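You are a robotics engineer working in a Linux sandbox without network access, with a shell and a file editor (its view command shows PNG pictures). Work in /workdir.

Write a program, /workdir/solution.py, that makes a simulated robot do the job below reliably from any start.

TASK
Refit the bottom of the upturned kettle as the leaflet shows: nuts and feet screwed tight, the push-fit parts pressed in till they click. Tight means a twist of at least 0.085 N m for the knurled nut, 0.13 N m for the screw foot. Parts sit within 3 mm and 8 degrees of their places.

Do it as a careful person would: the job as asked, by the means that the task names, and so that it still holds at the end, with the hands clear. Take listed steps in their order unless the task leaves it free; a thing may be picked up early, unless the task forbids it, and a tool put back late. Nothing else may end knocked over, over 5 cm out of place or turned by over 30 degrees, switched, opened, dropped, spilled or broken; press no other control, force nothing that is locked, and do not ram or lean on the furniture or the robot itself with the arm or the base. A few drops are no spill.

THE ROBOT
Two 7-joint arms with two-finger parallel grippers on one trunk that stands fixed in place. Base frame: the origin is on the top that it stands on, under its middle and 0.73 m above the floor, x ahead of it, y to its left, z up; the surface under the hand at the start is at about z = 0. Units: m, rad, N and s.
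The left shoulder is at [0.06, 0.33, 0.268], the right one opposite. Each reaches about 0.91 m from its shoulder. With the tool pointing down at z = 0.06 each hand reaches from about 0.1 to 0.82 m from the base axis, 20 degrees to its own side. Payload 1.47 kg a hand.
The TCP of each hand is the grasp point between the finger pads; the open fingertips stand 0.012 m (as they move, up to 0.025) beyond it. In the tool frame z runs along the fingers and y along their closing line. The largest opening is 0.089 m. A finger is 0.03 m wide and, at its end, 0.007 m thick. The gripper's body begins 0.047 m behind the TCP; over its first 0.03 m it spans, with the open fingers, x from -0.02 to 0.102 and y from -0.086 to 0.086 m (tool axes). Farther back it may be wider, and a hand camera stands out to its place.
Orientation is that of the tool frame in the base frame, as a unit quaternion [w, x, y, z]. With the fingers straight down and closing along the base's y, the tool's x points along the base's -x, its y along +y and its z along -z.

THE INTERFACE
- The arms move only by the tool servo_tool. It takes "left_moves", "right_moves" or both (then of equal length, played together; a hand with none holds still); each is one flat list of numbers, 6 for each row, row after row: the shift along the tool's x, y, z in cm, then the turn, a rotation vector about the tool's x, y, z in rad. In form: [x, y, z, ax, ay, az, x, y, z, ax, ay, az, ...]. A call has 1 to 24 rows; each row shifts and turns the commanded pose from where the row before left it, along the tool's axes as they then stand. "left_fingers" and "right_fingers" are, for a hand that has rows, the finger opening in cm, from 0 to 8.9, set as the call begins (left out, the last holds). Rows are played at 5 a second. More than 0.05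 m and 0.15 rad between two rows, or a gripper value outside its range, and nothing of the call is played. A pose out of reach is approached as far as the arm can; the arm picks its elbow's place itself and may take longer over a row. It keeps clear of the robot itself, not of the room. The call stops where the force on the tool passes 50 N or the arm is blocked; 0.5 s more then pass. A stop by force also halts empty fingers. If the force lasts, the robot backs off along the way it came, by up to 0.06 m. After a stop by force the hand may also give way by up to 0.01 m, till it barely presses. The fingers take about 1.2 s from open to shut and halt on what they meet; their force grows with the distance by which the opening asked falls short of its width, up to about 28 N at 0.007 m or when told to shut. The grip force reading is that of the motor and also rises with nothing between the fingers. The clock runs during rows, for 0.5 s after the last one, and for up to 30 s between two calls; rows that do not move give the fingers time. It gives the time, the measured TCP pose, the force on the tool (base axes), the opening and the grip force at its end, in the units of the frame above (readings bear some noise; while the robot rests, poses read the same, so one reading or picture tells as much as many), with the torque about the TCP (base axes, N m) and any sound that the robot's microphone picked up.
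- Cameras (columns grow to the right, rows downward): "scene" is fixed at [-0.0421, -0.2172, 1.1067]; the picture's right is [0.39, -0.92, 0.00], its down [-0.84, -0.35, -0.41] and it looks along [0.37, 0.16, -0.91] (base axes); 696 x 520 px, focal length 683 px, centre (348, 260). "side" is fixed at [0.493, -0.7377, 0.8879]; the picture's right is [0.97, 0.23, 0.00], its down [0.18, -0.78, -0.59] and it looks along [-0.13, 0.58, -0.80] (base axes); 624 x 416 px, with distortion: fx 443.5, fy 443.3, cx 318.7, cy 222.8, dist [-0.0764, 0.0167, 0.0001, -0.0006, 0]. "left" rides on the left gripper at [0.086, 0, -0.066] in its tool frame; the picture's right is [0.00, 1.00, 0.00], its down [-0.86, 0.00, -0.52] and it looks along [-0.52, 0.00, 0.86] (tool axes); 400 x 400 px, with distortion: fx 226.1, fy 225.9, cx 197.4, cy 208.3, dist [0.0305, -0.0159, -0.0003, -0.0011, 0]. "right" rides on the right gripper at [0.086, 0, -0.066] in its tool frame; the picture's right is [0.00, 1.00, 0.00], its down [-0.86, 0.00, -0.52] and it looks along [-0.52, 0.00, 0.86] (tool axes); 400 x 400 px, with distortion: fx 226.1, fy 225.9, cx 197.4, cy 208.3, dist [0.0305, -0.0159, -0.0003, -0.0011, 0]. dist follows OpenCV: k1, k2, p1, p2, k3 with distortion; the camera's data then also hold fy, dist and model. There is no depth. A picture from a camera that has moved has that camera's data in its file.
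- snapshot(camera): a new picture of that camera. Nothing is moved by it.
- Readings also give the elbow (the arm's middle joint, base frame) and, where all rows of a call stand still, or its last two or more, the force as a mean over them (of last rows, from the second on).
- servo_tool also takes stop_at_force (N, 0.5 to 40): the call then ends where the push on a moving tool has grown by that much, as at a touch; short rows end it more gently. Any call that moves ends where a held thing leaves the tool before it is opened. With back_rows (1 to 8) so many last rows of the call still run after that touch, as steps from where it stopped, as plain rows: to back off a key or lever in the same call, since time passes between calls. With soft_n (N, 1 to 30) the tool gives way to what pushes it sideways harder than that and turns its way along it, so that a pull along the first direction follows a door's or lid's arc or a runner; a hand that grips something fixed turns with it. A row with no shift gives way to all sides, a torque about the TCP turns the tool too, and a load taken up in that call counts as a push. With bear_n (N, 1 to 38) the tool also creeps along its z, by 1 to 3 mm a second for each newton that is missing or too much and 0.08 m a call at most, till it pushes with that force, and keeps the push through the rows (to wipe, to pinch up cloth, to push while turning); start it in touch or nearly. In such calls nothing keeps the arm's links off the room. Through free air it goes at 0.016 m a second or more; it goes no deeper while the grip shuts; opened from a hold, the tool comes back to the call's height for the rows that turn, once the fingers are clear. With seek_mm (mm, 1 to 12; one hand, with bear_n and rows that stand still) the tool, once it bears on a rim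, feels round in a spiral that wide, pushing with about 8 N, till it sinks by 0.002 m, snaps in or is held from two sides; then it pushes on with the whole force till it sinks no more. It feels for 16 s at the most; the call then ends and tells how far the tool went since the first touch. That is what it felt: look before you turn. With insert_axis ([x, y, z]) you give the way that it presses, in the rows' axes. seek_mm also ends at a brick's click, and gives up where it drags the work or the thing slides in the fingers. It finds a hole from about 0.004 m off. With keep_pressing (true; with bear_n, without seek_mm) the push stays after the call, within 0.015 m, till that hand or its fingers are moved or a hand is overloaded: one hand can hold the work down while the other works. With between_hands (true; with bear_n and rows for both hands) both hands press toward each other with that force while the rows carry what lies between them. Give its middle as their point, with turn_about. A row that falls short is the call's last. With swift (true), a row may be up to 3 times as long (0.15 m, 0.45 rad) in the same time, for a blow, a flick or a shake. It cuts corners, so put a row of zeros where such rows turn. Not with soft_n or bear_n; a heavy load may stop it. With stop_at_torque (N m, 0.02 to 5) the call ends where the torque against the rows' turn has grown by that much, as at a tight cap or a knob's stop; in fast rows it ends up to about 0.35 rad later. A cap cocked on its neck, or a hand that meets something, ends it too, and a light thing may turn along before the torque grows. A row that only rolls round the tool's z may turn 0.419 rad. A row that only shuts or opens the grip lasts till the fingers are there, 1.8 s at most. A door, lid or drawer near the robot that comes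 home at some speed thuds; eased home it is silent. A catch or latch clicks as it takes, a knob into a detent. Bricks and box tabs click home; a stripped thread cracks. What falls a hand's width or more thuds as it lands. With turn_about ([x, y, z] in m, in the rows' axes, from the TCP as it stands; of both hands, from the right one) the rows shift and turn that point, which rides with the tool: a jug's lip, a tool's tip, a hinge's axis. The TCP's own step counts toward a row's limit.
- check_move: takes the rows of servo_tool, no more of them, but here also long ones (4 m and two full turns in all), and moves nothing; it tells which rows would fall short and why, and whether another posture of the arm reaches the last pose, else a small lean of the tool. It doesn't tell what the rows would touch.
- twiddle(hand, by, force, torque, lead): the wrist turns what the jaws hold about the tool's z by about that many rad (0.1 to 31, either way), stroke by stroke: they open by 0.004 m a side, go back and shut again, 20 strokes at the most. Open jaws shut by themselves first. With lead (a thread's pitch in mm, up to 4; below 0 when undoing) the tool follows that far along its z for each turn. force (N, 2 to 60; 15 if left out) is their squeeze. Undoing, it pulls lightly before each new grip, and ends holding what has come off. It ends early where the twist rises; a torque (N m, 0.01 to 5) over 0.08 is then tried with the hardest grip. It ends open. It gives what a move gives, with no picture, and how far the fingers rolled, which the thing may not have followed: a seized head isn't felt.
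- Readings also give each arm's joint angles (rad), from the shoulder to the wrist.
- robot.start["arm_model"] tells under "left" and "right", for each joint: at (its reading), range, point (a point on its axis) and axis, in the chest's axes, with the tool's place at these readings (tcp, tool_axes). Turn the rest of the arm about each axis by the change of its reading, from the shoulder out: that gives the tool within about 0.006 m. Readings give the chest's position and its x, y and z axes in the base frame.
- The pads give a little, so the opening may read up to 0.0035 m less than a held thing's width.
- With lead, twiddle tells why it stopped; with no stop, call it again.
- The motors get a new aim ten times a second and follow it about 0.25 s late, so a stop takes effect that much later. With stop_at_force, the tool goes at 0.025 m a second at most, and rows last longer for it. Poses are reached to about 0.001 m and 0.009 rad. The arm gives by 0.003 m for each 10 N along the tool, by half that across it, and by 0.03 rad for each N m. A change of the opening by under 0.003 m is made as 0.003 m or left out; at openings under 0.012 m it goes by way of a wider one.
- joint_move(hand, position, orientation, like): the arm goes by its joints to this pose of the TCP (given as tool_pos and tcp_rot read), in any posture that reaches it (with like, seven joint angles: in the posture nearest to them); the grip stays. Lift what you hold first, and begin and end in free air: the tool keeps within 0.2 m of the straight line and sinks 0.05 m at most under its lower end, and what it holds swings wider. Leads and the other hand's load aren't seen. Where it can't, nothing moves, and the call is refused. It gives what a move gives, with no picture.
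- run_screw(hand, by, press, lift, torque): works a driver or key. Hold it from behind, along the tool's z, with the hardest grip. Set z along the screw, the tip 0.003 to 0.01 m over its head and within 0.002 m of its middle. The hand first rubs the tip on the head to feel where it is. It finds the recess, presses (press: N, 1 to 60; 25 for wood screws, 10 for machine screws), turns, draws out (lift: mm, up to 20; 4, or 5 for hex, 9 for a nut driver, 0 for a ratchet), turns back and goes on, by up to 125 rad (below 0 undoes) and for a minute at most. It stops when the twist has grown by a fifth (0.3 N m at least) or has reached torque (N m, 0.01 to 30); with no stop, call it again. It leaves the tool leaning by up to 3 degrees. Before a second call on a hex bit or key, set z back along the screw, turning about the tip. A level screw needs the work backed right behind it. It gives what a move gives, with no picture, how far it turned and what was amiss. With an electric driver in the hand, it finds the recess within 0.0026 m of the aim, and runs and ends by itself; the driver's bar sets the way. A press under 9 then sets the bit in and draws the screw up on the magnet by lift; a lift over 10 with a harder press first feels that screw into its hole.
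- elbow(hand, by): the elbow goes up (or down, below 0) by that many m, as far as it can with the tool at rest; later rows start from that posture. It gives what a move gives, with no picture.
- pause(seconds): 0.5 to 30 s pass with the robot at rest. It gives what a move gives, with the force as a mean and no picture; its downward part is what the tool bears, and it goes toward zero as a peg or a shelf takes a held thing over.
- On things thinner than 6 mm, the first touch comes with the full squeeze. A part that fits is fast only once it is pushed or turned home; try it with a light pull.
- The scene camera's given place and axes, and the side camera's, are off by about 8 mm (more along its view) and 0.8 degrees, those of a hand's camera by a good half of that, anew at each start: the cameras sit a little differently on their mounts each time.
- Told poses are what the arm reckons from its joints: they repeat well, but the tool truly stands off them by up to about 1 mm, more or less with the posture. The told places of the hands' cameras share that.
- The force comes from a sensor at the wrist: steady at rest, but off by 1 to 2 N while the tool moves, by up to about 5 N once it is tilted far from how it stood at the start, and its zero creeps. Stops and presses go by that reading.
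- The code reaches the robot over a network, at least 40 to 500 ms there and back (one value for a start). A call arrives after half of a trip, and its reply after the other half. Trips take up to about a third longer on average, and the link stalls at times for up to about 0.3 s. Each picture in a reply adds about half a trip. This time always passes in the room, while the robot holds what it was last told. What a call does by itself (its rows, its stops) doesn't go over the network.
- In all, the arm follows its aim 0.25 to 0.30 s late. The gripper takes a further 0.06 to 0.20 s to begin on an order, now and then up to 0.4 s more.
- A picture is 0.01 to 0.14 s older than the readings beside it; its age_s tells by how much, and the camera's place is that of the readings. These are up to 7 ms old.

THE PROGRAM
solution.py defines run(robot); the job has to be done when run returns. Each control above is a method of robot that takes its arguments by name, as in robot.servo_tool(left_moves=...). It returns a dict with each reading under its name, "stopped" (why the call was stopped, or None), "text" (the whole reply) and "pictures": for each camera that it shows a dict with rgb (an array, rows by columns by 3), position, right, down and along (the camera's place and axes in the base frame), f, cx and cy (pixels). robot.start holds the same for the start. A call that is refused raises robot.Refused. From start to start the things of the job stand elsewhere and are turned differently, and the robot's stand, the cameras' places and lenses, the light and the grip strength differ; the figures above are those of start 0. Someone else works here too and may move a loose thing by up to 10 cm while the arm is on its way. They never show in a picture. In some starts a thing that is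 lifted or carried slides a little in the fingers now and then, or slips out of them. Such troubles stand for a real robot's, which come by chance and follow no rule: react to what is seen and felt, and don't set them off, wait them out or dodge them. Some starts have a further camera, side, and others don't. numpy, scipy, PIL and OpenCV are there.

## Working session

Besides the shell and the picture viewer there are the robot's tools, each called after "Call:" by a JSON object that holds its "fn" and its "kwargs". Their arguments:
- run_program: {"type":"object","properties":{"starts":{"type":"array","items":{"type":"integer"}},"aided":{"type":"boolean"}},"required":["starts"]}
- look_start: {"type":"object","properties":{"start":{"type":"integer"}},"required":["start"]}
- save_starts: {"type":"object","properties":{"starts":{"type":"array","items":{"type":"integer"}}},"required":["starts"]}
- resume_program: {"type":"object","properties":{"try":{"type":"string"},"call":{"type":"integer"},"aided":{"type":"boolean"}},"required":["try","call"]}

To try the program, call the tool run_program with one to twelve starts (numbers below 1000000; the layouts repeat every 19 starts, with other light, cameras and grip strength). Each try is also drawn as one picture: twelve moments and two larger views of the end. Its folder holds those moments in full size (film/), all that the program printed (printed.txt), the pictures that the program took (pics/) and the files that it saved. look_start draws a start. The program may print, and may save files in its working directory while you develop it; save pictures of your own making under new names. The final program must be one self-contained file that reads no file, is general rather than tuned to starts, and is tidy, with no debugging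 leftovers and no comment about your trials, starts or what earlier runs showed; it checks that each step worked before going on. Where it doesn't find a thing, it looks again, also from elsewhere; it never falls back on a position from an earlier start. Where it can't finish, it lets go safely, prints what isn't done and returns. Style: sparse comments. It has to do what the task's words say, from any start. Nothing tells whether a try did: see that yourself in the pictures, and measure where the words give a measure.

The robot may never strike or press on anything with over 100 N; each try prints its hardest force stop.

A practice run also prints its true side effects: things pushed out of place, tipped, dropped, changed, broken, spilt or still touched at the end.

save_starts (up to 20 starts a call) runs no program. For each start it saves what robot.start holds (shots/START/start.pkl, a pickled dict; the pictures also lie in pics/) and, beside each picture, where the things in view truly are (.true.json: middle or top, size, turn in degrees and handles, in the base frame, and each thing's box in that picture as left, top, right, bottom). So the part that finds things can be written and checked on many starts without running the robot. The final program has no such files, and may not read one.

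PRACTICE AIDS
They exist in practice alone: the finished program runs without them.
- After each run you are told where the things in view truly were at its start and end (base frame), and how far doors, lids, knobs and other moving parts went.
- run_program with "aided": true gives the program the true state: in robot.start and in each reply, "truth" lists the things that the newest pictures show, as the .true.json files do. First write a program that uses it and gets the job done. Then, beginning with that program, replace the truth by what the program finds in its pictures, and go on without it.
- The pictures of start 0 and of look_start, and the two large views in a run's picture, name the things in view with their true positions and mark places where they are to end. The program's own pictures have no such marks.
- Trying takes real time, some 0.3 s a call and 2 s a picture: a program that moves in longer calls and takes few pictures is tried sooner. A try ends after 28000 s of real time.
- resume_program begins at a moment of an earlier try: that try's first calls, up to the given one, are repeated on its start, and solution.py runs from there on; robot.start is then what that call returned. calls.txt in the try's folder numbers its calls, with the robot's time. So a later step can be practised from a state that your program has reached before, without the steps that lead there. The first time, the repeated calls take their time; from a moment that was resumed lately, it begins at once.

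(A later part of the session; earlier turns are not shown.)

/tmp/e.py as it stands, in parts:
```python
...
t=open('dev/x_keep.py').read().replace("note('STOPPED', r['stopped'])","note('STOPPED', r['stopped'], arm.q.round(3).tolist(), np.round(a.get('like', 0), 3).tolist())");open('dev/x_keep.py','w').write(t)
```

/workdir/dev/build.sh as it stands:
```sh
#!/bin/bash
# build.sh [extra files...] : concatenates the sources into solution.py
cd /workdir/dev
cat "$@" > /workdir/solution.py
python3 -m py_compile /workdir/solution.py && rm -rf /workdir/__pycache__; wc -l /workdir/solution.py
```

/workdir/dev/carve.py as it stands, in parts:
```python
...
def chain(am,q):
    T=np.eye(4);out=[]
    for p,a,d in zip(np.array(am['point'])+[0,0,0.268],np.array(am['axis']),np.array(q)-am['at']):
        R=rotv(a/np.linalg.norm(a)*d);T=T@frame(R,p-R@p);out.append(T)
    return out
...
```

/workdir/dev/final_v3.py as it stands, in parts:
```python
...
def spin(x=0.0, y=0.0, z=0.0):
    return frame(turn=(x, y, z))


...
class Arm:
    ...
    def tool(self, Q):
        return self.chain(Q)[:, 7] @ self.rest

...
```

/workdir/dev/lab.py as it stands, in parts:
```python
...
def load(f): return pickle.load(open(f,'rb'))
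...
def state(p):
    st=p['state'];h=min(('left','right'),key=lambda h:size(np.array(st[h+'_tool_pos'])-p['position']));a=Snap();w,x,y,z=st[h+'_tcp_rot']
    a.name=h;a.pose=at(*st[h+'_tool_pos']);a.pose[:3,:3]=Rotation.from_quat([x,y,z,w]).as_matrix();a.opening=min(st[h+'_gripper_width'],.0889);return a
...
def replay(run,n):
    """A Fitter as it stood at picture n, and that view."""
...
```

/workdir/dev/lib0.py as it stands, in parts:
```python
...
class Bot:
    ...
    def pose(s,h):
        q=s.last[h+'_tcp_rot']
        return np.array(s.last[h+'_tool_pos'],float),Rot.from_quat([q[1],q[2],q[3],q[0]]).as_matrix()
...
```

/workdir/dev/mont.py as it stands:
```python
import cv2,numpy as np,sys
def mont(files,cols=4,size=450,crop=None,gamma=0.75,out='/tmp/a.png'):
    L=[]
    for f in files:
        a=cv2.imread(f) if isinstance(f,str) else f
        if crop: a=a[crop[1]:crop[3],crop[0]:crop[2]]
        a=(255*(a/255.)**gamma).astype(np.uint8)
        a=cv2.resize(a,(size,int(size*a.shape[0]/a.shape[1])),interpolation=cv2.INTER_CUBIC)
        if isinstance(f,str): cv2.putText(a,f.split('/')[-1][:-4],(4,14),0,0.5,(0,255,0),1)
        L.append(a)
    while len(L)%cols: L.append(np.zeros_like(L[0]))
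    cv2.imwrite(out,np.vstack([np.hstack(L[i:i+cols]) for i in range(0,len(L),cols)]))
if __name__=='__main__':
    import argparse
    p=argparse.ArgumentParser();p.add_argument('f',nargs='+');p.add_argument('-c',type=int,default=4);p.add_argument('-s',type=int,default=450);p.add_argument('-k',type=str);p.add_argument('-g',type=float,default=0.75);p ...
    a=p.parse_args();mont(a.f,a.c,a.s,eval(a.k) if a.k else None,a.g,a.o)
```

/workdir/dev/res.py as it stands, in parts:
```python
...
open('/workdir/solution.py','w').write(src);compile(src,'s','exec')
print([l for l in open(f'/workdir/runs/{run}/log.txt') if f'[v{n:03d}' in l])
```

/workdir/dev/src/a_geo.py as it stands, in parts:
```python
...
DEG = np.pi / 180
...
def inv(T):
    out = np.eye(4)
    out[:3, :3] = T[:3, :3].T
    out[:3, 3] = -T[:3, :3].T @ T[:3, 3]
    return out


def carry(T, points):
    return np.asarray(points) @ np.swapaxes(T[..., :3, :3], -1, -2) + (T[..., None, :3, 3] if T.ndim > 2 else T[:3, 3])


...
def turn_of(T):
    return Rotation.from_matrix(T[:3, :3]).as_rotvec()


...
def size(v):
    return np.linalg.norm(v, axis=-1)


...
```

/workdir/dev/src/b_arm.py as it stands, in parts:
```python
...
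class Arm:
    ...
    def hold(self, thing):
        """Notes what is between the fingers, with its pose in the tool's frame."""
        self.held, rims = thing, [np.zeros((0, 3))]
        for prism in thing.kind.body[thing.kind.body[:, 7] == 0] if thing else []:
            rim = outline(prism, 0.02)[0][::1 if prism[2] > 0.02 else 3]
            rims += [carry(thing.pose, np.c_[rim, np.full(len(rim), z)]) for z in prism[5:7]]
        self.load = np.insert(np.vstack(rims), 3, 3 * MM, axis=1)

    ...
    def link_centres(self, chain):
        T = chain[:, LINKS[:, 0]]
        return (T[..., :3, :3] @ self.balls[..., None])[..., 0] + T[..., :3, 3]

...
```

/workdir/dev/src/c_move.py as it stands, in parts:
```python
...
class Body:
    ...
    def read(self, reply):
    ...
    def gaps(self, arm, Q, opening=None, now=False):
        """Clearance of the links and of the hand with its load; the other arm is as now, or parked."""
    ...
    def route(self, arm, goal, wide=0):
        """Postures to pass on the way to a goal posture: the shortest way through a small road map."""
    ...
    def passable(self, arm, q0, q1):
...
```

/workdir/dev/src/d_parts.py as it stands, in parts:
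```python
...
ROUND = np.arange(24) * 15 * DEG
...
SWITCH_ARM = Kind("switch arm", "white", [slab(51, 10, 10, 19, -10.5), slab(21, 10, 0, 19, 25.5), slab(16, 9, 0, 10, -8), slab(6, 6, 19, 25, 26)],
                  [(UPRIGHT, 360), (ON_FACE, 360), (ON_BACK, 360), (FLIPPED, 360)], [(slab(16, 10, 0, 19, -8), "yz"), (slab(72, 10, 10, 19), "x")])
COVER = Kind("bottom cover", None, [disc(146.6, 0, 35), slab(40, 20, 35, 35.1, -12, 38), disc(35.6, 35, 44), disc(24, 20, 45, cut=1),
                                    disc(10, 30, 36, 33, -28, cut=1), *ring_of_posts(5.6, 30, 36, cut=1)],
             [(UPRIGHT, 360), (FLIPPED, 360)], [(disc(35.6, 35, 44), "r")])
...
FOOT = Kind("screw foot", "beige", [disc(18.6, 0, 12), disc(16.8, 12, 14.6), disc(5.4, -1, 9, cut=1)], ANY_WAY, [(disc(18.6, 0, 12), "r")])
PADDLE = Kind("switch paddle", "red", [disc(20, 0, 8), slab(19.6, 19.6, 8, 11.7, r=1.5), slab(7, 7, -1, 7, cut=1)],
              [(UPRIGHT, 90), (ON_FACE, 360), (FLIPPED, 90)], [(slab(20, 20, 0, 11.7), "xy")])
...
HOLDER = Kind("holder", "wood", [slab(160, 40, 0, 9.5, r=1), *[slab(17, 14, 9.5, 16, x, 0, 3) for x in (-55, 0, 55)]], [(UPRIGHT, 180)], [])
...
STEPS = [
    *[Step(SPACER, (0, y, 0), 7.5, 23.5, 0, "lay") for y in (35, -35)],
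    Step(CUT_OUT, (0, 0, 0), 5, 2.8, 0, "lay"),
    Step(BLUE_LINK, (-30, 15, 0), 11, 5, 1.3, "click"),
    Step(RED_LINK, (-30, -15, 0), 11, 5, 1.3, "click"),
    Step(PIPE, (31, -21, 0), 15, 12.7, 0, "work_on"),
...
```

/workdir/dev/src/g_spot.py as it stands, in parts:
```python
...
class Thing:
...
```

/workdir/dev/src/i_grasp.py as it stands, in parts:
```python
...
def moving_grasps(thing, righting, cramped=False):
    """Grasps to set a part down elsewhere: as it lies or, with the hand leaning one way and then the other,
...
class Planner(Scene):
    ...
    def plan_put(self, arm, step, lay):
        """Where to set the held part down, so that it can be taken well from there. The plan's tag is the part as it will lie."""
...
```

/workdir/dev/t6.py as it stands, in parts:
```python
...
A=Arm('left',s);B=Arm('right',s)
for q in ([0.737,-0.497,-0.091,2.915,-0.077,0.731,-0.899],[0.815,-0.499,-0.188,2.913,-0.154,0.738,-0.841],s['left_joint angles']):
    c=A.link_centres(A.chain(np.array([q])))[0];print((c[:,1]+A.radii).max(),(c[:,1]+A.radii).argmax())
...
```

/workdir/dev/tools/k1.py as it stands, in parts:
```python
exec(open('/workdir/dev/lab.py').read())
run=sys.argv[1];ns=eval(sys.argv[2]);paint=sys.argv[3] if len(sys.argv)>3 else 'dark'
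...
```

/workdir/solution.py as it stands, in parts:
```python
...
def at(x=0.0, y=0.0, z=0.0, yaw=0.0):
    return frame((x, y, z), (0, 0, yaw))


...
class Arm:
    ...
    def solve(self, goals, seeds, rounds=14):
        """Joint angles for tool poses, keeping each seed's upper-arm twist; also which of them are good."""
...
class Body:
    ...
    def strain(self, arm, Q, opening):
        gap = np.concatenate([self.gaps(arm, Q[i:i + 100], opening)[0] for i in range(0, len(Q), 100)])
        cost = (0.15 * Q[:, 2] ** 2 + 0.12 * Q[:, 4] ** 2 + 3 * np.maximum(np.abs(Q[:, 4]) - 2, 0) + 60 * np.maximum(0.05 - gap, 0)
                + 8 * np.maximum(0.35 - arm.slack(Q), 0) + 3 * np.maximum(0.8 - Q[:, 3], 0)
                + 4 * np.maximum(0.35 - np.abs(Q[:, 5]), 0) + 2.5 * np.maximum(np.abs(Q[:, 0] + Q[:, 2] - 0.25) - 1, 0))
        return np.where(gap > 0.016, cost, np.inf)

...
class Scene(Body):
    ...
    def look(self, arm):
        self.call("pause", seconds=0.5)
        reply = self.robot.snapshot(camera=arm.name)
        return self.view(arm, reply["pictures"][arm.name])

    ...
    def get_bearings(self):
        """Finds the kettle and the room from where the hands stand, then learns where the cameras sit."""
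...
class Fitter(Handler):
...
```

View /tmp/b.png

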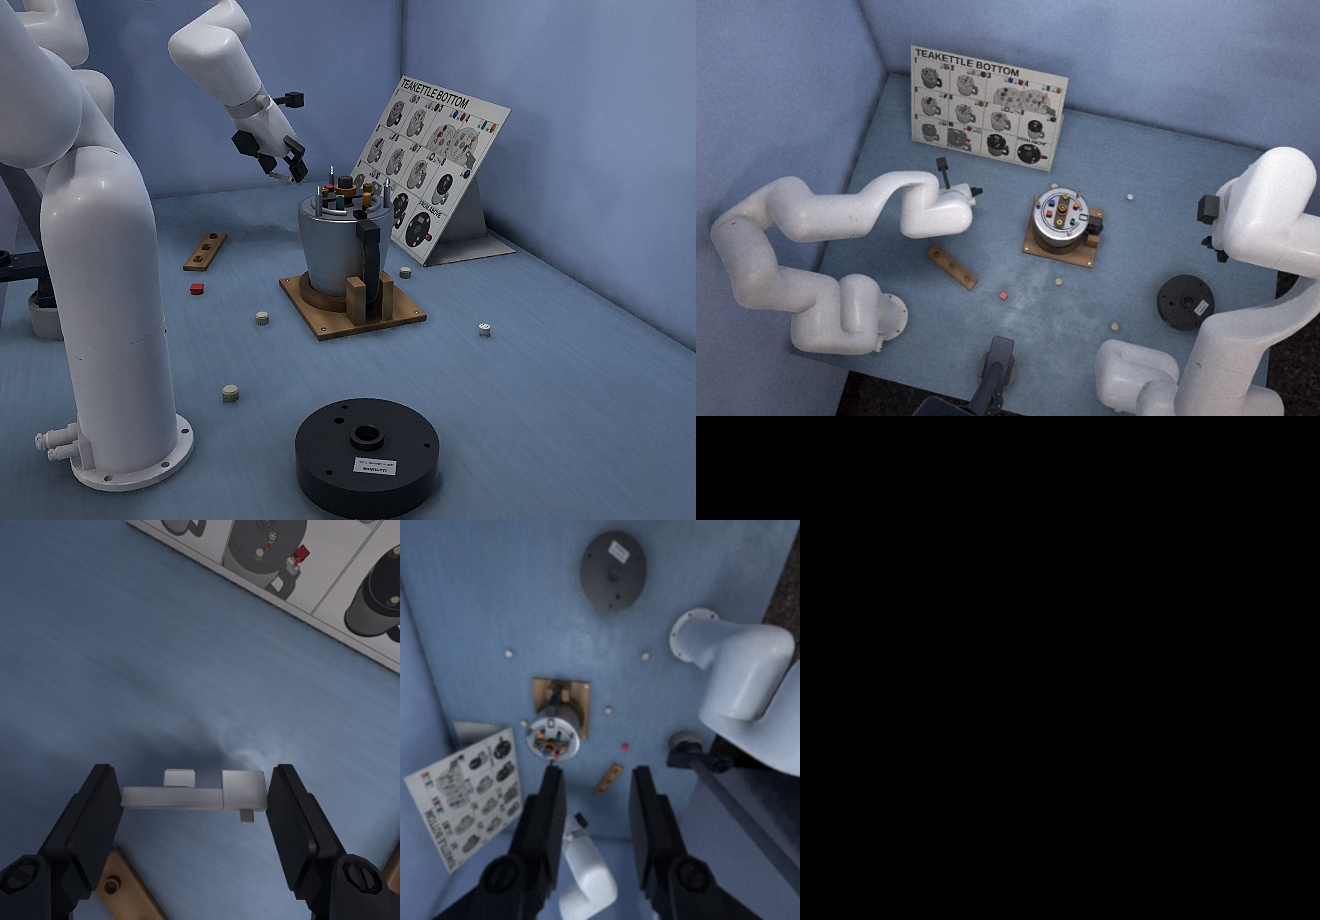

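```bash
cd /workdir && cat > /tmp/w1.py <<'E'
exec(open('/workdir/dev/lab.py').read())
import re
st=load('/workdir/runs/079_start204/state.pkl')
q=np.array(st['left_joint angles'])
print([k for k in st])
by={}
for d in sorted(glob.glob('/workdir/runs/0[3-7]*_start*')):
    s=int(d.split('start')[1])
    if os.path.exists(d+'/log.txt'):
        L=[l for l in open(d+'/log.txt') if 'WALLS' in l]
        if L: by.setdefault(s%19,[]).append((d.split('/')[-1],L[-1]))
for name,l in by[14]:
    print(name,re.sub(r'array|np.float64|[()\[\]]','',l.strip()))
    try:
        b,v=replay(name,14); arm=b.arms[0]
        links=arm.link_centres(arm.chain(q[None]))[0]
        for w in b.walls:
            d=-carry(inv(w),links)[:,0]-arm.radii
            print('   wall',w[:2,3],'min raw gap',d.min().round(3),d.argmin(), 'model gap',b.gaps(arm,q[None])[0])
    except Exception as e: print(e)
E
python3 /tmp/w1.py; cat dev/b.sh; cat dev/x_keep.py
```

```text
['stopped', 'text', 'time_s', 'left_tool_pos', 'left_tcp_rot', 'left_ft_force', 'left_torque', 'left_gripper_width', 'left_gripper_force', 'left_joint angles', 'left_elbow', 'right_tool_pos', 'right_tcp_rot', 'right_ft_force', 'right_torque', 'right_gripper_width', 'right_gripper_force', 'right_joint angles', 'right_elbow', 'the left forearm leant on something, up to 57 N', 'chest position', 'chest axes', 'hardest press of base, trunk or arm so far', 'stops so far', 'stopped (left hand)', 'arm_model']
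034_start14 75.9   36 WALLS 0.69, 0.786, 0.199, -0.4, 0.62, 0.334, 0.546, 89.6, 0.1,  0.321, -0.342, -94.9
   wall [0.786 0.199] min raw gap 0.413 19 model gap [-0.027]
   wall [0.334 0.546] min raw gap 0.0 11 model gap [-0.027]
041_start109 64.2   36 WALLS 0.75, 0.781, 0.209, 0.5, 0.61, 0.326, 0.544, 90.0, 0.08,  0.326, -0.341, -94.0
   wall [0.781 0.209] min raw gap 0.407 19 model gap [-0.03]
   wall [0.326 0.544] min raw gap -0.003 11 model gap [-0.03]
058_start128 72.7   36 WALLS 0.66, 0.791, 0.204, -0.9, 0.65, 0.334, 0.546, 90.1, 0.06,  0.325, -0.072, -94.9
   wall [0.791 0.204] min raw gap 0.418 19 model gap [-0.029]
   wall [0.334 0.546] min raw gap -0.002 11 model gap [-0.029]
066_start166 72.5   36 WALLS 0.66, 0.784, 0.202, 0.1, 0.59, 0.334, 0.544, 90.1, 0.05,  0.325, -0.071, -94.4
   wall [0.784 0.202] min raw gap 0.41 19 model gap [-0.031]
   wall [0.334 0.544] min raw gap -0.004 11 model gap [-0.031]
#!/bin/bash
cd /workdir/dev; ./build.sh src/*.py x_keep.py "$@"


import pickle, time, zlib
T0 = time.time(); DEVB = [None]; LOG = []
def note(*a):
    b = DEVB[0]
    line = '%7.1f %4d ' % (b.reply['time_s'], getattr(b, 'calls', 0)) if b else ''
    line += ' '.join(str(x) for x in a).replace('np.float64', '').replace('np.float32', '')
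    LOG.append(line); open('log.txt', 'a').write(line + '\n')
def watch(b): DEVB[0] = b; pickle.dump(b.robot.start['arm_model'], open('model.pkl', 'wb'))
def called(b, control, a):
    b.calls = getattr(b, 'calls', 0) + 1
    r = b.reply; h = a.get('hand') or ('left' if 'left_moves' in a else 'right' if 'right_moves' in a else getattr(b, 'lasthand', 'left')); b.lasthand = h
    arm = b.arms[h == 'right']
    open('calls_dev.txt', 'a').write('%7.1f %4d %s %s p %s w %.1f g %.1f F %s M %s %s | %s | %s\n' % (r['time_s'], b.calls, control[:5], h[0], (arm.pose[:3, 3] * 1000).round(1), r[h + '_gripper_width'] * 1000, r[h + '_gripper_force'], arm.force, arm.torque,
        {k: (len(v) // 6 if k.endswith('moves') else round(v, 2)) for k, v in a.items() if k not in ('hand', 'position', 'orientation', 'like')}, r['stopped'], r.get('heard')))
    if r.get('heard') and 'snap' not in str(r['heard']): note('HEARD', r['heard'])
    if r['stopped'] and ('stop_at_force' not in a and 'stop_at_torque' not in a or 'its limit' in r['stopped']): note('STOPPED', r['stopped'], arm.q.round(3).tolist(), np.round(a.get('like', 0), 3).tolist())
def keep(b, arm, reply, tag=''):
    b.n = getattr(b, 'n', 0) + 1; b.calls = getattr(b, 'calls', 0) + 1
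    d = dict(reply['pictures'][arm.name]); d['state'] = {k: v for k, v in b.reply.items() if k not in ('pictures', 'text', 'truth')}
    d['truth'] = reply.get('truth'); d['hand'] = arm.name; d['lens'] = arm.lens
    d['scene'] = dict(kettle=b.kettle, leaflet=b.leaflet, walls=b.walls, room=b.room, lens={a.name: a.lens for a in b.arms}, fitted=len(b.fitted), parking=[a.parking for a in b.arms],
                      loose=[(t.kind.name, t.pose, t.trust) for t in b.loose], bare=b.bare, held=arm.held and (arm.held.kind.name, arm.held.pose, arm.held.width))
    pickle.dump(d, open('v%03d.pkl' % b.n, 'wb'))
    note('[v%03d %s real %.0f cpu %.0f]' % (b.n, arm.name, time.time() - T0, time.process_time()))
def report(b):
    print('sim %.0f real %.0f cpu %.0f' % (b.reply['time_s'], time.time() - T0, time.process_time()), 'seeks', sum('SEEK' in l for l in LOG))
    for l in [l for l in LOG if 'HEARD' in l or 'passed its limit' in l][:4]: print(l[:90])
```

```bash
cd /workdir && dev/b.sh && cat >> solution.py <<'E'
def work(self):
    self.get_bearings()
    print([l for l in LOG if 'WALLS' in l])
    self.look(self.arms[0])
Fitter.work = work
E
```

```text
2588 /workdir/solution.py
```

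Call:
{"fn": "run_program", "kwargs": {"starts": [204], "aided": true}}

```text
start 204: the program ran to its end; ended at 92 s after 39 calls; force stops 0; side effects: none; picture: runs/080_start204/film.png
truly, at the start (base frame, m): thermal cut-out middle [0.542, 0.242, 0.007], turned 29.0 degrees; kettle control middle [0.415, 0.12, 0.015], turned 57.0 degrees; ceramic spacer middle [0.548, -0.078, 0.007], turned -73.0 degrees; ceramic spacer middle [0.6, -0.188, 0.007], turned -110.0 degrees; steam pipe middle [0.345, 0.166, 0.013], turned -102.0 degrees; coupler seal middle [0.214, -0.042, 0.006], turned -25.0 degrees; bottom cover middle [0.283, -0.444, 0.022], turned 151.0 degrees; knurled nut middle [0.451, 0.272, 0.006], turned -164.0 degrees; knurled nut middle [0.343, 0.315, 0.006], turned 43.0 degrees; red link middle [0.514, 0.121, 0.006], turned -45.0 degrees; blue link middle [0.228, 0.367, 0.006], turned 13.0 degrees; pilot light middle [0.401, 0.056, 0.006], turned -38.0 degrees; switch arm middle [0.392, -0.277, 0.005], turned -32.0 degrees; switch paddle middle [0.191, 0.034, 0.006], turned 159.0 degrees; screw foot middle [0.262, -0.102, 0.007], turned -175.0 degrees; screw foot middle [0.529, -0.032, 0.007], turned 27.0 degrees
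truly, at the end (base frame, m): kettle control middle [0.415, 0.12, 0.015], turned 57.0 degrees; ceramic spacer middle [0.548, -0.078, 0.007], turned -73.0 degrees; ceramic spacer middle [0.6, -0.188, 0.007], turned -110.0 degrees; steam pipe middle [0.345, 0.166, 0.013], turned -102.0 degrees; coupler seal middle [0.214, -0.042, 0.006], turned -25.0 degrees; bottom cover middle [0.283, -0.444, 0.022], turned 151.0 degrees; knurled nut middle [0.451, 0.272, 0.006], turned -164.0 degrees; knurled nut middle [0.343, 0.315, 0.006], turned 43.0 degrees; red link middle [0.514, 0.121, 0.006], turned -45.0 degrees; blue link middle [0.228, 0.367, 0.006], turned 13.0 degrees; pilot light middle [0.401, 0.056, 0.006], turned -38.0 degrees; switch arm middle [0.392, -0.277, 0.005], turned -32.0 degrees; switch paddle middle [0.191, 0.034, 0.006], turned 159.0 degrees; screw foot middle [0.262, -0.102, 0.007], turned -175.0 degrees; screw foot middle [0.529, -0.032, 0.007], turned 27.0 degrees; screw foot middle [0.178, -0.272, 0.007], turned 80.0 degrees
['    8.8    6 WALLS [(0.64, array([0.793, 0.209]), (-0.1)), (0.59, array([0.336, 0.558]), (91.4)), (0.05, array([ 0.33 , -0.061]), (-86.6))]', '   82.8   36 WALLS [(0.63, array([0.779, 0.204]), (0.6)), (0.54, array([0.334, 0.543]), (90.6)), (0.07, array([ 0.321, -0.339]), (-94.9))]']
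Tightened to (N m): nothing
Not done: ceramic spacer, ceramic spacer, thermal cut-out, blue link, red link, steam pipe, pilot light, kettle control, knurled nut, knurled nut, coupler seal, switch arm, bottom cover, screw foot, screw foot, screw foot, switch paddle, vent cap
sim 91 real 65 cpu 18 seeks 0
```

```bash
cd /workdir && cp dev/final_v3.py solution.py; cat > /tmp/w2.py <<'E'
exec(open('/workdir/dev/lab.py').read())
st=load('/workdir/runs/079_start204/state.pkl')
qb=np.array(st['left_joint angles'])
b,v=replay('080_start204',11); arm=b.arms[0]
def toolpose(n):
    j=json.load(open(f'/workdir/runs/077_start204/pics/{n}_left.json'))
    C=at(*j['position']);C[:3,:3]=Rotation.from_matrix(np.c_[j['right'],j['down'],j['along']]).as_matrix()
    return C@inv(inv(v.tool)@v.told)
b.arms[1].q=b.arms[1].parking
print('blocked',qb,b.gaps(arm,qb[None]))
for n in 950,960:
    T=toolpose(n);print(n,T[:3,3],T[:3,2])
    seeds=arm.seeds(T);Q,good=arm.solve(np.array([T]*len(seeds)),seeds);Q=Q[good]
    c=b.strain(arm,Q,0.084);g=b.gaps(arm,Q,0.084)[0]
    seen=set()
    for i in np.argsort(c):
        k=tuple(Q[i].round(1))
        if k not in seen: print(Q[i],round(c[i],2),round(g[i],3)); seen.add(k)
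E
python3 /tmp/w2.py
```

```text
blocked [ 1.271 -0.534 -0.731  2.773 -1.204  0.927  1.923] (array([-0.033]), array([0.06]))
950 [0.393 0.189 0.075] [ 0.459  0.734 -0.5  ]
[ 1.313  0.301 -0.4    2.433 -0.951  1.154  2.657] 1.57 0.026
[ 0.919  0.281  0.     2.422 -1.028  1.243  2.709] 1.61 0.026
[ 1.81   0.432 -0.9    2.456 -0.779  0.999  2.533] 1.64 0.026
[ 0.577  0.301  0.35   2.413 -1.089  1.323  2.748] 1.96 0.026
[ 0.239  0.368  0.7    2.403 -1.161  1.431  2.792] 2.38 0.026
[-0.128  0.591  1.1    2.386 -1.3    1.673  2.864] 3.11 0.026
[ 0.717  0.826  0.35   2.063  1.993 -1.393 -0.166] 3.13 0.017
[ 1.03   0.792  0.     2.032  2.172 -1.211 -0.301] inf 0.007
[ 1.368  0.852 -0.4    1.989  2.427 -1.039 -0.521] inf -0.009
[ 1.715  1.084 -0.9    1.933  2.932 -0.892 -0.997] inf -0.037
960 [0.407 0.268 0.075] [-0.43   0.749 -0.504]
[ 0.862  0.608 -0.4    1.932 -0.313  1.546  2.679] 0.04 0.057
[ 1.298  0.828 -0.9    1.944 -0.021  1.489  2.402] 0.24 0.048
[ 0.502  0.571  0.     1.917 -0.467  1.619  2.825] 0.99 0.057
[ 0.192  0.605  0.35   1.901 -0.592  1.703  2.943] 1.97 0.057
[ 0.722  1.144 -0.4    1.341  2.931 -1.575 -0.57 ] 7.8 0.02
[ 0.961  1.316 -0.9    1.338 -2.976 -1.569 -0.909] inf 0.011
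```

```bash
cd /workdir && cat > /tmp/w3.py <<'E'
import glob,pickle,re,numpy as np,os
np.set_printoptions(precision=2,suppress=True,linewidth=170)
tot=0;bad=0
for d in sorted(glob.glob('/workdir/runs/0[56]*_start*')):
    if not os.path.exists(d+'/calls_dev.txt'): continue
    calls={int(l.split()[1]):l for l in open(d+'/calls_dev.txt')}
    for l in open(d+'/log.txt'):
        m=re.match(r'\s*[\d.]+\s+(\d+) \[v(\d+) (\w+)',l)
        if not m: continue
        c=int(m[1])
        if c-2 in calls and calls[c-2].split()[2]=='joint' and c>8 and calls[c-2].split()[3]==m[3][0]:
            f=f'{d}/v{m[2]}.pkl'
            if not os.path.exists(f): continue
            p=pickle.load(open(f,'rb'));q=np.array(p['state'][m[3]+'_joint angles']);tot+=1
            off=np.abs(q[2]-np.array((0,.35,.7,1.1,-.4,-.9))).min()
            if off>0.04: bad+=1;print(d.split('/')[-1],m[2],c,m[3],q,round(float(calls[c-2].split()[0])-float(calls.get(c-3,calls[c-2]).split()[0]),1))
print(bad,tot)
E
python3 /tmp/w3.py | tail -40
```

```text
067_start177 008 29 right [ 0.83  0.15  0.07  1.86 -0.52  1.39  2.12] 3.6
067_start177 010 36 right [ 0.53 -0.21  0.05  2.14 -0.01  0.95  0.06] 0.0
067_start177 016 57 left [ 1.07  0.11  0.1   2.2   0.43  0.34 -0.66] 0.0
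067_start177 022 80 right [ 0.84  0.29  0.29  1.97  0.34  0.42 -0.72] 2.8
067_start177 036 170 right [ 0.68  0.01 -0.1   1.99  0.    1.15 -0.73] 1.2
067_start177 039 192 right [-0.56  0.17 -0.07  2.29  0.52  0.79 -2.07] 1.0
067_start177 042 208 right [ 0.12 -0.    0.47  2.   -0.    1.15 -2.04] 1.1
067_start177 045 230 right [ 0.82 -0.06  0.22  2.65 -0.96  0.61 -1.06] 2.1
067_start177 048 253 right [ 0.88 -0.08  0.12  2.59  0.02  0.63  0.98] 1.8
067_start177 050 266 right [ 0.54  0.09  0.08  1.88 -0.01  1.17  2.21] 2.1
067_start177 054 295 left [ 0.06  0.14  0.05  2.28 -0.31  0.78 -1.23] 2.3
067_start177 060 333 right [ 0.69  0.01 -0.04  1.96  0.    1.17  0.66] 1.0
067_start177 065 366 right [ 0.6  -0.12 -0.04  2.1  -0.01  1.17  0.82] 1.2
067_start177 073 430 right [0.39 0.01 0.11 1.96 0.   1.18 1.03] 1.2
067_start177 103 966 left [ 0.04  0.03 -0.08  2.47  0.01  0.64  1.  ] 2.5
067_start177 108 998 right [ 0.54 -0.01  0.04  1.94 -0.    1.21  0.08] 2.1
067_start177 109 1003 right [ 0.16 -0.   -0.27  2.41  0.01  0.73  2.58] 2.7
067_start177 110 1007 right [ 0.48 -0.01  0.1   1.94  0.    1.21  2.16] 2.2
067_start177 111 1011 right [ 0.11 -0.01 -0.22  2.42  0.    0.72  2.57] 2.4
067_start177 113 1024 right [ 0.43 -0.02  0.15  1.9  -0.01  1.26  2.17] 1.3
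067_start177 125 1174 right [0.05 0.07 0.06 2.46 0.59 0.65 1.19] 1.1
067_start177 127 1187 right [-0.38  0.03 -0.06  2.45  0.24  0.96  0.44] 1.1
067_start177 135 1272 left [ 0.87  0.58  0.05  1.17 -0.03  1.4  -0.66] 1.6
067_start178 010 37 right [ 0.53 -0.13 -0.1   1.97  0.2   1.47 -2.22] 0.0
067_start178 016 65 right [ 0.44 -0.12  0.06  2.12  0.01  1.15 -2.13] 1.8
067_start178 024 123 left [ 1.18  0.21  0.05  2.25 -0.02  0.68 -1.38] 1.8
067_start178 034 191 left [ 0.72  0.12 -0.05  2.39  0.42  1.19  0.4 ] 2.6
067_start178 051 317 right [1.16 0.44 0.04 1.87 0.13 1.15 0.35] 1.1
067_start178 052 327 right [ 1.23  0.21  0.04  2.22 -0.02  0.71  0.5 ] 1.8
067_start178 060 380 left [ 0.35 -0.12  0.39  2.56 -0.15  0.84 -0.74] 2.2
067_start178 070 447 left [ 0.37 -0.09  0.25  2.6   0.04  0.64  0.06] 2.2
067_start178 072 460 left [ 0.89  0.46  0.04  1.36 -0.02  1.32 -1.92] 2.1
067_start178 075 497 left [ 0.3   0.07  0.14  2.4  -0.02  0.68 -1.12] 2.0
067_start178 112 1028 right [ 0.07 -0.01 -0.1   2.42 -0.    0.74  2.56] 3.5
067_start178 121 1123 left [ 0.87 -0.05  0.24  2.59  0.02  0.6  -1.79] 1.9
067_start178 128 1196 left [ 0.98  0.29  0.04  1.56 -0.02  1.3  -0.8 ] 1.6
067_start178 138 1307 left [ 1.2   0.35  0.06  2.   -0.04  1.14 -0.03] 1.2
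067_start178 139 1315 left [ 1.16  0.12  0.09  2.37 -0.02  0.66 -0.06] 2.1
067_start178 141 1328 left [ 0.94  0.34  0.06  1.49 -0.02  1.31 -2.39] 1.7
1478 4776
```

```bash
cd /workdir && cat > /tmp/w4.py <<'E'
exec(open('/workdir/dev/lab.py').read())
import re
out=[]
for d in sorted(glob.glob('/workdir/runs/0[56]*_start*')):
    if not os.path.exists(d+'/calls_dev.txt') or not os.path.exists(d+'/v060.pkl'): continue
    run=d.split('/')[-1]
    b,v=replay(run,14)
    calls={int(l.split()[1]):l for l in open(d+'/calls_dev.txt')}
    for l in open(d+'/log.txt'):
        m=re.match(r'\s*[\d.]+\s+(\d+) \[v(\d+) (\w+)',l)
        if not m or int(m[2])<11: continue
        c=int(m[1]); f=f'{d}/v{m[2]}.pkl'
        p=load(f);q=np.array(p['state'][m[3]+'_joint angles']);arm=b.arms[m[3]=='right']
        links=arm.link_centres(arm.chain(q[None]))[0]
        g=min((-carry(inv(w),links)[5:,0]-arm.radii[5:]).min() for w in b.walls)
        off=np.abs(q[2]-np.array((0,.35,.7,1.1,-.4,-.9))).min()*abs(np.sin(q[1]))
        out.append((round(g,3),round(off,3),run,m[2],c,m[3],calls.get(c-2,'a b c').split()[2],q))
out.sort(key=lambda o:o[0])
for o in out[:15]: print(*o)
print(len(out),np.percentile([o[0] for o in out],[0.1,1,5,10]))
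for o in sorted([o for o in out if o[6]=='joint'],key=lambda o:-o[1])[:15]: print(*o)
E
python3 /tmp/w4.py | tail -40
```

```text
0.033 0.018 055_start114 158 1198 right joint [ 0.155  0.77   0.026  1.354  0.553  1.19  -2.021]
0.05 0.028 055_start124 058 364 left servo [ 0.278  0.356 -0.819  2.621  1.742  1.126 -2.761]
0.055 0.001 055_start124 057 357 left joint [ 0.358  0.068 -0.89   2.679  1.597  0.918 -2.613]
0.055 0.024 066_start165 025 89 left joint [ 0.38  -0.918  0.38   2.805 -0.024  1.66   2.473]
0.055 0.017 067_start178 065 410 left servo [-0.176  0.724  0.675  1.944 -0.168  1.47  -2.698]
0.057 0.017 066_start159 062 371 left joint [-0.101  0.494  0.386  2.03   0.258  1.494 -2.731]
0.057 0.023 067_start172 022 85 left joint [ 0.487 -0.763  0.384  2.721  0.007  1.628  2.627]
0.058 0.013 067_start173 035 184 right joint [ 0.648  1.011 -0.415  1.232 -0.311  1.763  2.438]
0.059 0.001 055_start121 058 346 left joint [-0.061  0.49   0.347  2.025  0.272  1.499 -2.74 ]
0.06 0.02 058_start130 034 177 left joint [ 0.642  0.428 -0.853  2.128  0.911  1.155  0.653]
0.061 0.015 055_start123 011 39 right joint [ 0.22   0.546 -0.028  1.388 -0.328  1.627  2.475]
0.062 0.076 058_start130 035 182 left servo [ 0.56   0.569 -0.759  2.086  0.986  1.143  0.515]
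0.062 0.001 066_start160 017 62 right joint [ 0.192 -1.435 -0.899  2.665 -0.6    2.199 -2.525]
0.063 0.005 061_start152 112 1052 right joint [-0.171  0.548  0.36   1.489  0.386  1.182 -1.761]
0.063 0.016 066_start154 045 263 right joint [ 0.675  1.035 -0.419  1.189 -0.295  1.791  2.438]
7821 [0.059 0.079 0.105 0.126]
0.213 0.07 066_start152 034 170 right joint [ 0.822  1.066  0.08   1.044  0.888  1.342 -2.07 ]
0.191 0.067 058_start132 130 1167 left joint [ 1.133  1.058  0.077  0.864  0.431  1.456 -2.065]
0.146 0.059 055_start123 193 944 left joint [ 0.553  1.023  0.419  0.88   0.14   1.496 -1.986]
0.283 0.059 061_start155 110 980 right joint [ 0.927  0.949  0.072  1.26   0.489  1.838 -2.621]
0.198 0.057 061_start151 125 1226 left joint [ 1.072  0.831  0.077  1.232  0.271  1.246 -2.122]
0.261 0.055 055_start123 095 550 left joint [ 0.97   1.056  0.063  0.805 -0.065  1.628 -0.024]
0.344 0.054 066_start161 056 348 right joint [ 1.34   0.716 -0.318  1.576  0.871  1.459 -2.463]
0.252 0.053 066_start154 043 250 right joint [ 1.23   1.073 -0.34   0.969  0.899  0.983  1.731]
0.207 0.052 067_start169 037 212 right joint [ 0.815  1.018  0.061  1.176  0.979  1.398 -2.187]
0.28 0.051 066_start166 030 155 right joint [ 1.26   0.988 -0.339  1.449 -1.333 -0.785  1.025]
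0.282 0.051 058_start128 035 183 right joint [ 1.253  0.997 -0.339  1.431 -1.349 -0.794  1.031]
0.167 0.045 058_start132 131 1172 left joint [ 1.457  0.948 -0.344  1.101  0.632  1.312  1.009]
0.245 0.045 061_start150 081 532 right joint [ 0.866  0.86   0.059  1.168 -0.049  1.115 -2.489]
0.494 0.045 055_start114 117 1039 right joint [-0.138 -1.012 -0.347  2.841 -0.6    1.754  2.576]
0.12 0.043 066_start150 130 1226 left joint [ 1.473  0.988 -0.349  1.023  0.639  1.337  1.051]
```

```bash
cd /workdir && sed -n 132,155p dev/src/j_job.py; grep -n "def clearance" -A22 dev/src/a_geo.py; grep -n "^LOW_THINGS" dev/src/*.py; cat > /tmp/w5.py <<'E'
exec(open('/tmp/w2.py').read().split("print('blocked'")[0])
T=toolpose(950)
b.fitted=STEPS[:11]; b.bare[:]=True
def th(k,x,y,yaw=0): return Thing(k,at(x,y,0,yaw*DEG)@k.rests[0][0],1)
b.loose=[th(COVER,.283,-.444),th(PADDLE,.191,.034),th(FOOT,.262,-.102),th(FOOT,.529,-.032),th(FOOT,.178,-.272)]
o,_=replay('066_start166',30); b.loose+=[t for t in o.loose if t.kind is HOLDER]; b.bare=replay('066_start166',100)[0].bare
step=STEPS[11]
best=None
for rest,_ in SWITCH_ARM.rests[1:3]:
  for yaw in (-32,148):
    thing=Thing(SWITCH_ARM,at(.4,.2,0,yaw*DEG)@rest,1)
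    for g in moving_grasps(thing,True):
        e=size(turn_of(inv(T)@thing.pose@g.pose))
        if e<0.06 and best is None: best=(thing,g,e)
thing,g,e=best
held=Thing(SWITCH_ARM,inv(g.pose),1);held.width=g.width;arm.hold(held);arm.opening=.072;arm.pose=T
for q0 in ([1.313,0.301,-0.4,2.433,-0.951,1.154,2.657],[0.919,0.281,0,2.422,-1.028,1.243,2.709],[1.81,.432,-.9,2.456,-.779,.999,2.533]):
    arm.q=np.array(q0)
    print('start',arm.q,b.gaps(arm,arm.q[None],now=True))
    plan=b.plan_put(arm,step,g.lay)
    print('goal',plan.posture,plan.hover[:3,3],plan.hover[:3,2],b.gaps(arm,plan.posture[None],now=True))
    for k in range(2): print(b.route(arm,plan.posture))
E
python3 /tmp/w5.py
```

```text
    def put(self, arm, step, lay):
        """Sets the held part down on a bare place, turned as given."""
        for _ in range(4):
            plan = self.plan = self.plan_put(arm, step, lay)
            self.go(arm, plan.hover, plan.posture)
            self.check_hold(arm)
            self.scan(self.look(arm))
            placed = plan.tag
            if self.fine_gap(plan.goal[None], plan.opening)[0] > 0 and clearance([thing.solid for thing in self.loose], placed.filling()[None], 0.0)[0] > 0.005:
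                break
        note("put", (placed.middle / MM).round(1), "drop", round((plan.goal @ arm.held.pose - placed.pose)[2, 3] / MM, 1), "lean", round(np.arccos(min(1, -plan.goal[2, 2])) / DEG), round(plan.cost, 2))  # DEV
        self.slide(arm, moved(plan.goal, UP * 0.012))
        self.settle(arm, moved(plan.goal, UP * 0.008))
        self.slide(arm, moved(plan.goal, -UP * 0.004), step=0.002, stop_at_force=2.5)
        self.fingers(arm, plan.opening)
        arm.hold(None)
        self.slide(arm, plan.hover)
        placed.expected = True
        self.loose.append(placed)
        return placed


# ---------------------------------------------------------------- fitting

121:def clearance(solids, centres, radii, far=0.06):
122-    """Least gap between balls (poses x balls x 3) and solids [(pose, shape)], for each pose."""
123-    out = np.full(centres.shape[:2], far)
124-    radii = np.broadcast_to(radii, out.shape)
125-    for pose, body in solids:
126-        local = carry(inv(pose), centres)
127-        low, high = bounds(body)
128-        near = np.maximum(low - local, local - high).max(-1) - radii < far
129-        if near.any():
130-            out[near] = np.minimum(out[near], depth(body[body[:, 7] == 0], local[near]) - radii[near])
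131-    return out.min(1)
dev/src/h_scene.py:7:LOW_THINGS = (at(), shape(slab(4000, 4000, -100, 34)))
start [ 1.313  0.301 -0.4    2.433 -0.951  1.154  2.657] (array([0.026]), array([0.014]))
goal [0.27  0.333 0.    2.069 0.141 1.25  0.19 ] [0.419 0.2   0.076] [-0.5    0.    -0.866] (array([0.06]), array([0.013]))
[[ 1.008 -0.442 -0.194  2.155 -0.083  1.421  1.741]
 [ 0.27   0.333  0.     2.069  0.141  1.25   0.19 ]]
[[ 0.3   -0.473  0.002  2.213  0.001  1.402  0.895]
 [ 0.27   0.333  0.     2.069  0.141  1.25   0.19 ]]
start [ 0.919  0.281  0.     2.422 -1.028  1.243  2.709] (array([0.026]), array([0.014]))
goal [0.27  0.333 0.    2.069 0.141 1.25  0.19 ] [0.419 0.2   0.076] [-0.5    0.    -0.866] (array([0.06]), array([0.013]))
[[ 0.969 -0.151  0.     2.364 -0.918  1.55   2.317]
 [ 0.27   0.333  0.     2.069  0.141  1.25   0.19 ]]
[[ 0.969 -0.151  0.     2.364 -0.918  1.55   2.317]
 [ 0.27   0.333  0.     2.069  0.141  1.25   0.19 ]]
start [ 1.81   0.432 -0.9    2.456 -0.779  0.999  2.533] (array([0.026]), array([0.014]))
goal [ 0.781  0.375 -0.4    2.044  0.069  1.271 -0.193] [0.417 0.19  0.076] [-0.433  0.25  -0.866] (array([0.06]), array([0.013]))
[[ 1.846  0.01  -0.9    2.43  -0.946  1.397  2.483]
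 [ 0.781  0.375 -0.4    2.044  0.069  1.271 -0.193]]
[[ 1.868  0.081 -0.9    2.483 -0.905  1.315  2.544]
 [ 0.781  0.375 -0.4    2.044  0.069  1.271 -0.193]]
```

```bash
cd /workdir && python3 - <<'E'
import numpy as np,glob
from PIL import Image
for n in '003_left','007_right','012_left','017_left','026_left','046_right':
    try:
        a,b=[np.array(Image.open(f'runs/{r}_start204/pics/{n}.png')).astype(int) for r in('077','080')]
        print(n,np.abs(a-b).mean().round(3),[open(f'runs/{r}_start204/pics/{n}.json').read()[:42] for r in('077','080')])
    except Exception as e: print(n,e)
E
head -12 runs/080_start204/calls.txt | tr '\n' ';'; sed -n 885,900p runs/077_start204/calls.txt | tr '\n' ';'; nproc
```

```text
003_left 1.166 ['{"position": [0.3386, 0.0852, 0.4171], "ri', '{"position": [0.3381, 0.085, 0.4171], "rig']
007_right 0.632 ['{"position": [0.3637, -0.0166, 0.432], "ri', '{"position": [0.3631, -0.0165, 0.4315], "r']
012_left 2.856 ['{"position": [0.3553, -0.1506, 0.318], "ri', '{"position": [0.3556, -0.1511, 0.3186], "r']
017_left 3.592 ['{"position": [0.4049, -0.065, 0.3456], "ri', '{"position": [0.4048, -0.0647, 0.3449], "r']
026_left 2.893 ['{"position": [0.4386, -0.1234, 0.3862], "r', '{"position": [0.4383, -0.123, 0.3862], "ri']
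046_right 1.48 ['{"position": [0.3493, -0.0367, 0.386], "ri', '{"position": [0.3487, -0.0363, 0.3855], "r']
1 2.5 s joint_move;2 3.9 s pause;3 4.4 s snapshot;4 7.3 s joint_move;5 8.8 s pause;6 9.2 s snapshot;7 18.4 s joint_move;8 21.2 s joint_move;9 22.6 s pause;10 23.1 s snapshot;11 28.2 s joint_move;12 30.9 s joint_move;885 1590.4 s joint_move;886 1592.8 s joint_move;887 1596.1 s joint_move;888 1597.5 s joint_move;889 1598.9 s pause;890 1599.4 s snapshot;891 1602.5 s servo_tool;892 1604.5 s servo_tool;893 1606.9 s servo_tool;894 1608.5 s servo_tool;895 1612.3 s joint_move;896 1615.7 s joint_move;897 1622.7 s joint_move;898 1624.1 s pause;899 1624.5 s snapshot;900 1626.3 s servo_tool;2
```

```bash
cd /workdir && cat > solution.py <<'E'
import pickle
def run(robot):
    s = robot.start
    print(s["stopped"])
    print(s["text"][:420])
    pickle.dump({k: v for k, v in s.items() if k != "pictures"}, open("state.pkl", "wb"))
E
```

```text
(no output)
```

Call:
{"fn": "resume_program", "kwargs": {"try": "077_start204", "call": 895}}

```text
start 204: the program ran to its end; ended at 1613 s after 0 calls; force stops 0; side effects: kb lever is still touched; picture: runs/081_start204/film.png
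truly, at the start (base frame, m): thermal cut-out middle [0.542, 0.242, 0.007], turned 29.0 degrees; kettle control middle [0.415, 0.12, 0.015], turned 57.0 degrees; ceramic spacer middle [0.548, -0.078, 0.007], turned -73.0 degrees; ceramic spacer middle [0.6, -0.188, 0.007], turned -110.0 degrees; steam pipe middle [0.345, 0.166, 0.013], turned -102.0 degrees; coupler seal middle [0.214, -0.042, 0.006], turned -25.0 degrees; bottom cover middle [0.283, -0.444, 0.022], turned 151.0 degrees; knurled nut middle [0.451, 0.272, 0.006], turned -164.0 degrees; knurled nut middle [0.343, 0.315, 0.006], turned 43.0 degrees; red link middle [0.514, 0.121, 0.006], turned -45.0 degrees; blue link middle [0.228, 0.367, 0.006], turned 13.0 degrees; pilot light middle [0.401, 0.056, 0.006], turned -38.0 degrees; switch arm middle [0.392, -0.277, 0.005], turned -32.0 degrees; switch paddle middle [0.191, 0.034, 0.006], turned 159.0 degrees; screw foot middle [0.262, -0.102, 0.007], turned -175.0 degrees; screw foot middle [0.529, -0.032, 0.007], turned 27.0 degrees
truly, at the end (base frame, m): thermal cut-out middle [0.406, -0.069, 0.161], turned -14.0 degrees; kettle control middle [0.405, -0.069, 0.182], turned 90.0 degrees; ceramic spacer middle [0.371, -0.069, 0.161], turned -109.0 degrees; ceramic spacer middle [0.44, -0.069, 0.161], turned -98.0 degrees; steam pipe middle [0.385, -0.1, 0.167], turned -115.0 degrees; coupler seal middle [0.406, -0.069, 0.177], turned 48.0 degrees; bottom cover middle [0.283, -0.444, 0.022], turned 151.0 degrees; knurled nut middle [0.371, -0.069, 0.177], turned 178.0 degrees; knurled nut middle [0.441, -0.069, 0.177], turned -45.0 degrees; red link middle [0.391, -0.039, 0.166], turned 91.0 degrees; blue link middle [0.421, -0.039, 0.166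], turned 91.0 degrees; pilot light middle [0.427, -0.1, 0.167], turned -53.0 degrees; switch arm middle [0.401, 0.201, 0.155], turned -32.0 degrees; switch paddle middle [0.191, 0.034, 0.006], turned 159.0 degrees; screw foot middle [0.262, -0.102, 0.007], turned -175.0 degrees; screw foot middle [0.529, -0.032, 0.007], turned 27.0 degrees
None
time_s: 1612.3
left_tool_pos: [0.3942, 0.1894, 0.1746]
left_tcp_rot: [-0.247, 0.754, 0.424, 0.436]
left_ft_force: [0.8, -0.6, -0.9]
left_torque: [0.11, 0.0, 0.12]
left_gripper_width: 0.072
left_gripper_force: 27.2
left_joint angles: [1.881, 0.031, -0.942, 2.419, -0.93, 1.393, 2.475]
left_elbow: [0.088, 0.2789, 0.5602]
right_tool_pos: [0.2861, -0.33, 0.5843]
right_tcp_rot: [-0.015, 0.732, -0.681, 0.015]
right_ft_force
```

```bash
cd /workdir && cp dev/final_v3.py solution.py
```

```text
(no output)
```

```bash
cd /workdir; cmp solution.py dev/final_v3.py && echo "solution.py = final_v3"; cat > /tmp/w6.py <<'E'
exec(open('/tmp/w2.py').read().split("print('blocked'")[0])
s0=load('/workdir/runs/081_start204/state.pkl')
def P(st):
    w,x,y,z=st['left_tcp_rot'];T=at(*st['left_tool_pos']);T[:3,:3]=Rotation.from_quat([x,y,z,w]).as_matrix();return T
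A,B=P(s0),P(st);q0=np.array(s0['left_joint angles'])
r=turn_of(inv(A)@B);print('turn',size(r)/DEG)
for s in (.2,.25,.3,.35,.4,.5):
    G=A@spin(*r/s);G[:3,3]=A[:3,3]+(B-A)[:3,3]/s
    q=q0+(qb-q0)/s;F=arm.tool(q[None])[0]
    print(s,'cart',G[:3,3],'y',G[:3,1],'z',G[:3,2],'| joint',q,F[:3,3],F[:3,2])
print(arm.low,arm.high)
E
python3 /tmp/w6.py
```

```text
solution.py = final_v3
turn 40.29395880013624
0.2 cart [0.396 0.353 0.001] y [-0.052  0.044  0.998] z [-0.998  0.036 -0.054] | joint [-1.169 -2.794  0.113  4.189 -2.3   -0.937 -0.285] [ 0.308  0.554 -0.005] [ 0.756  0.478 -0.447]
0.25 cart [0.396 0.321 0.035] y [-0.318 -0.376  0.871] z [-0.819 -0.355 -0.452] | joint [-0.559 -2.229 -0.098  3.835 -2.026 -0.471  0.267] [0.375 0.304 0.124] [ 0.979  0.051 -0.197]
0.3 cart [0.396 0.299 0.059] y [-0.33  -0.66   0.674] z [-0.537 -0.456 -0.709] | joint [-0.152 -1.852 -0.239  3.599 -1.843 -0.16   0.635] [0.348 0.228 0.212] [ 0.979 -0.114 -0.167]
0.35 cart [0.395 0.283 0.075] y [-0.253 -0.825  0.505] z [-0.294 -0.432 -0.852] | joint [ 0.138 -1.583 -0.339  3.43  -1.713  0.062  0.898] [0.343 0.216 0.244] [ 0.949 -0.167 -0.269]
0.4 cart [0.395 0.271 0.088] y [-0.152 -0.914  0.376] z [-0.107 -0.363 -0.926] | joint [ 0.356 -1.382 -0.415  3.304 -1.615  0.228  1.095] [0.352 0.217 0.245] [ 0.898 -0.177 -0.403]
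0.5 cart [0.395 0.255 0.105] y [ 0.035 -0.978  0.207] z [ 0.138 -0.2   -0.97 ] | joint [ 0.661 -1.099 -0.52   3.127 -1.478  0.461  1.371] [0.371 0.218 0.216] [ 0.77  -0.13  -0.625]
[-3.054 -2.025 -3.054 -0.052 -3.054 -1.658 -3.054] [3.054 2.059 3.054 3.159 3.054 3.107 3.054]
```

```bash
cd /workdir && cat > /tmp/w7.py <<'E'
exec(open('/tmp/w5.py').read().split("for q0 in")[0])
s0=load('/workdir/runs/081_start204/state.pkl')
q0=np.array(s0['left_joint angles']);arm.q=q0
resting=SWITCH_ARM.resting(g.lay);tool=resting@inv(held.pose)
B=arm.tool(qb[None])[0]
G=min((at(.4,.22,0,y)@tool for y in ROUND[::2]),key=lambda G:size(turn_of(inv(G)@B)))
print(G[:3,3],G[:3,2],size(turn_of(inv(G)@B))/DEG,B[:3,3])
for z in .076,.116,.136,.176:
    H=G.copy();H[2,3]=z
    seeds=arm.seeds(H);Q,good=arm.solve(np.array([H]*len(seeds)),seeds);Q=Q[good]
    c=b.strain(arm,Q,0.084);gp=b.gaps(arm,Q,0.084)[0];seen=set();print('z',z)
    for i in np.argsort(c):
        k=tuple(Q[i].round(1))
        if k not in seen and Q[i,4]<0 and Q[i,5]>0:
            seen.add(k);path=arm.tool(q0+(Q[i]-q0)*np.linspace(0,1,30)[:,None])[:,:3,3]
            print(Q[i],round(c[i],2),round(gp[i],3),b.passable(arm,q0,Q[i]),'sag',round(min(path[[0,-1],2])-path[:,2].min(),3))
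E
python3 /tmp/w7.py; grep -h "efus" runs/0[0-3]*/printed.txt runs/0[0-3]*/log.txt 2>/dev/null | cut -c1-260 | sort | uniq -c | sort -rn | head
```

```text
[0.417 0.23  0.026] [-0.433 -0.25  -0.866] 62.427314188841244 [0.394 0.222 0.14 ]
z 0.076
[-0.951  0.496  1.1    2.223 -0.118  1.102  0.789] inf -0.022 False sag 0.045
z 0.116
z 0.136
z 0.176
      7  back refused [0.462 0.242 0.079] it found no way there; nothing moved
      4 refused: it found no way there; nothing moved
      1 s=1 refused [0.353 0.266 0.081] it found no way there; nothing moved
```

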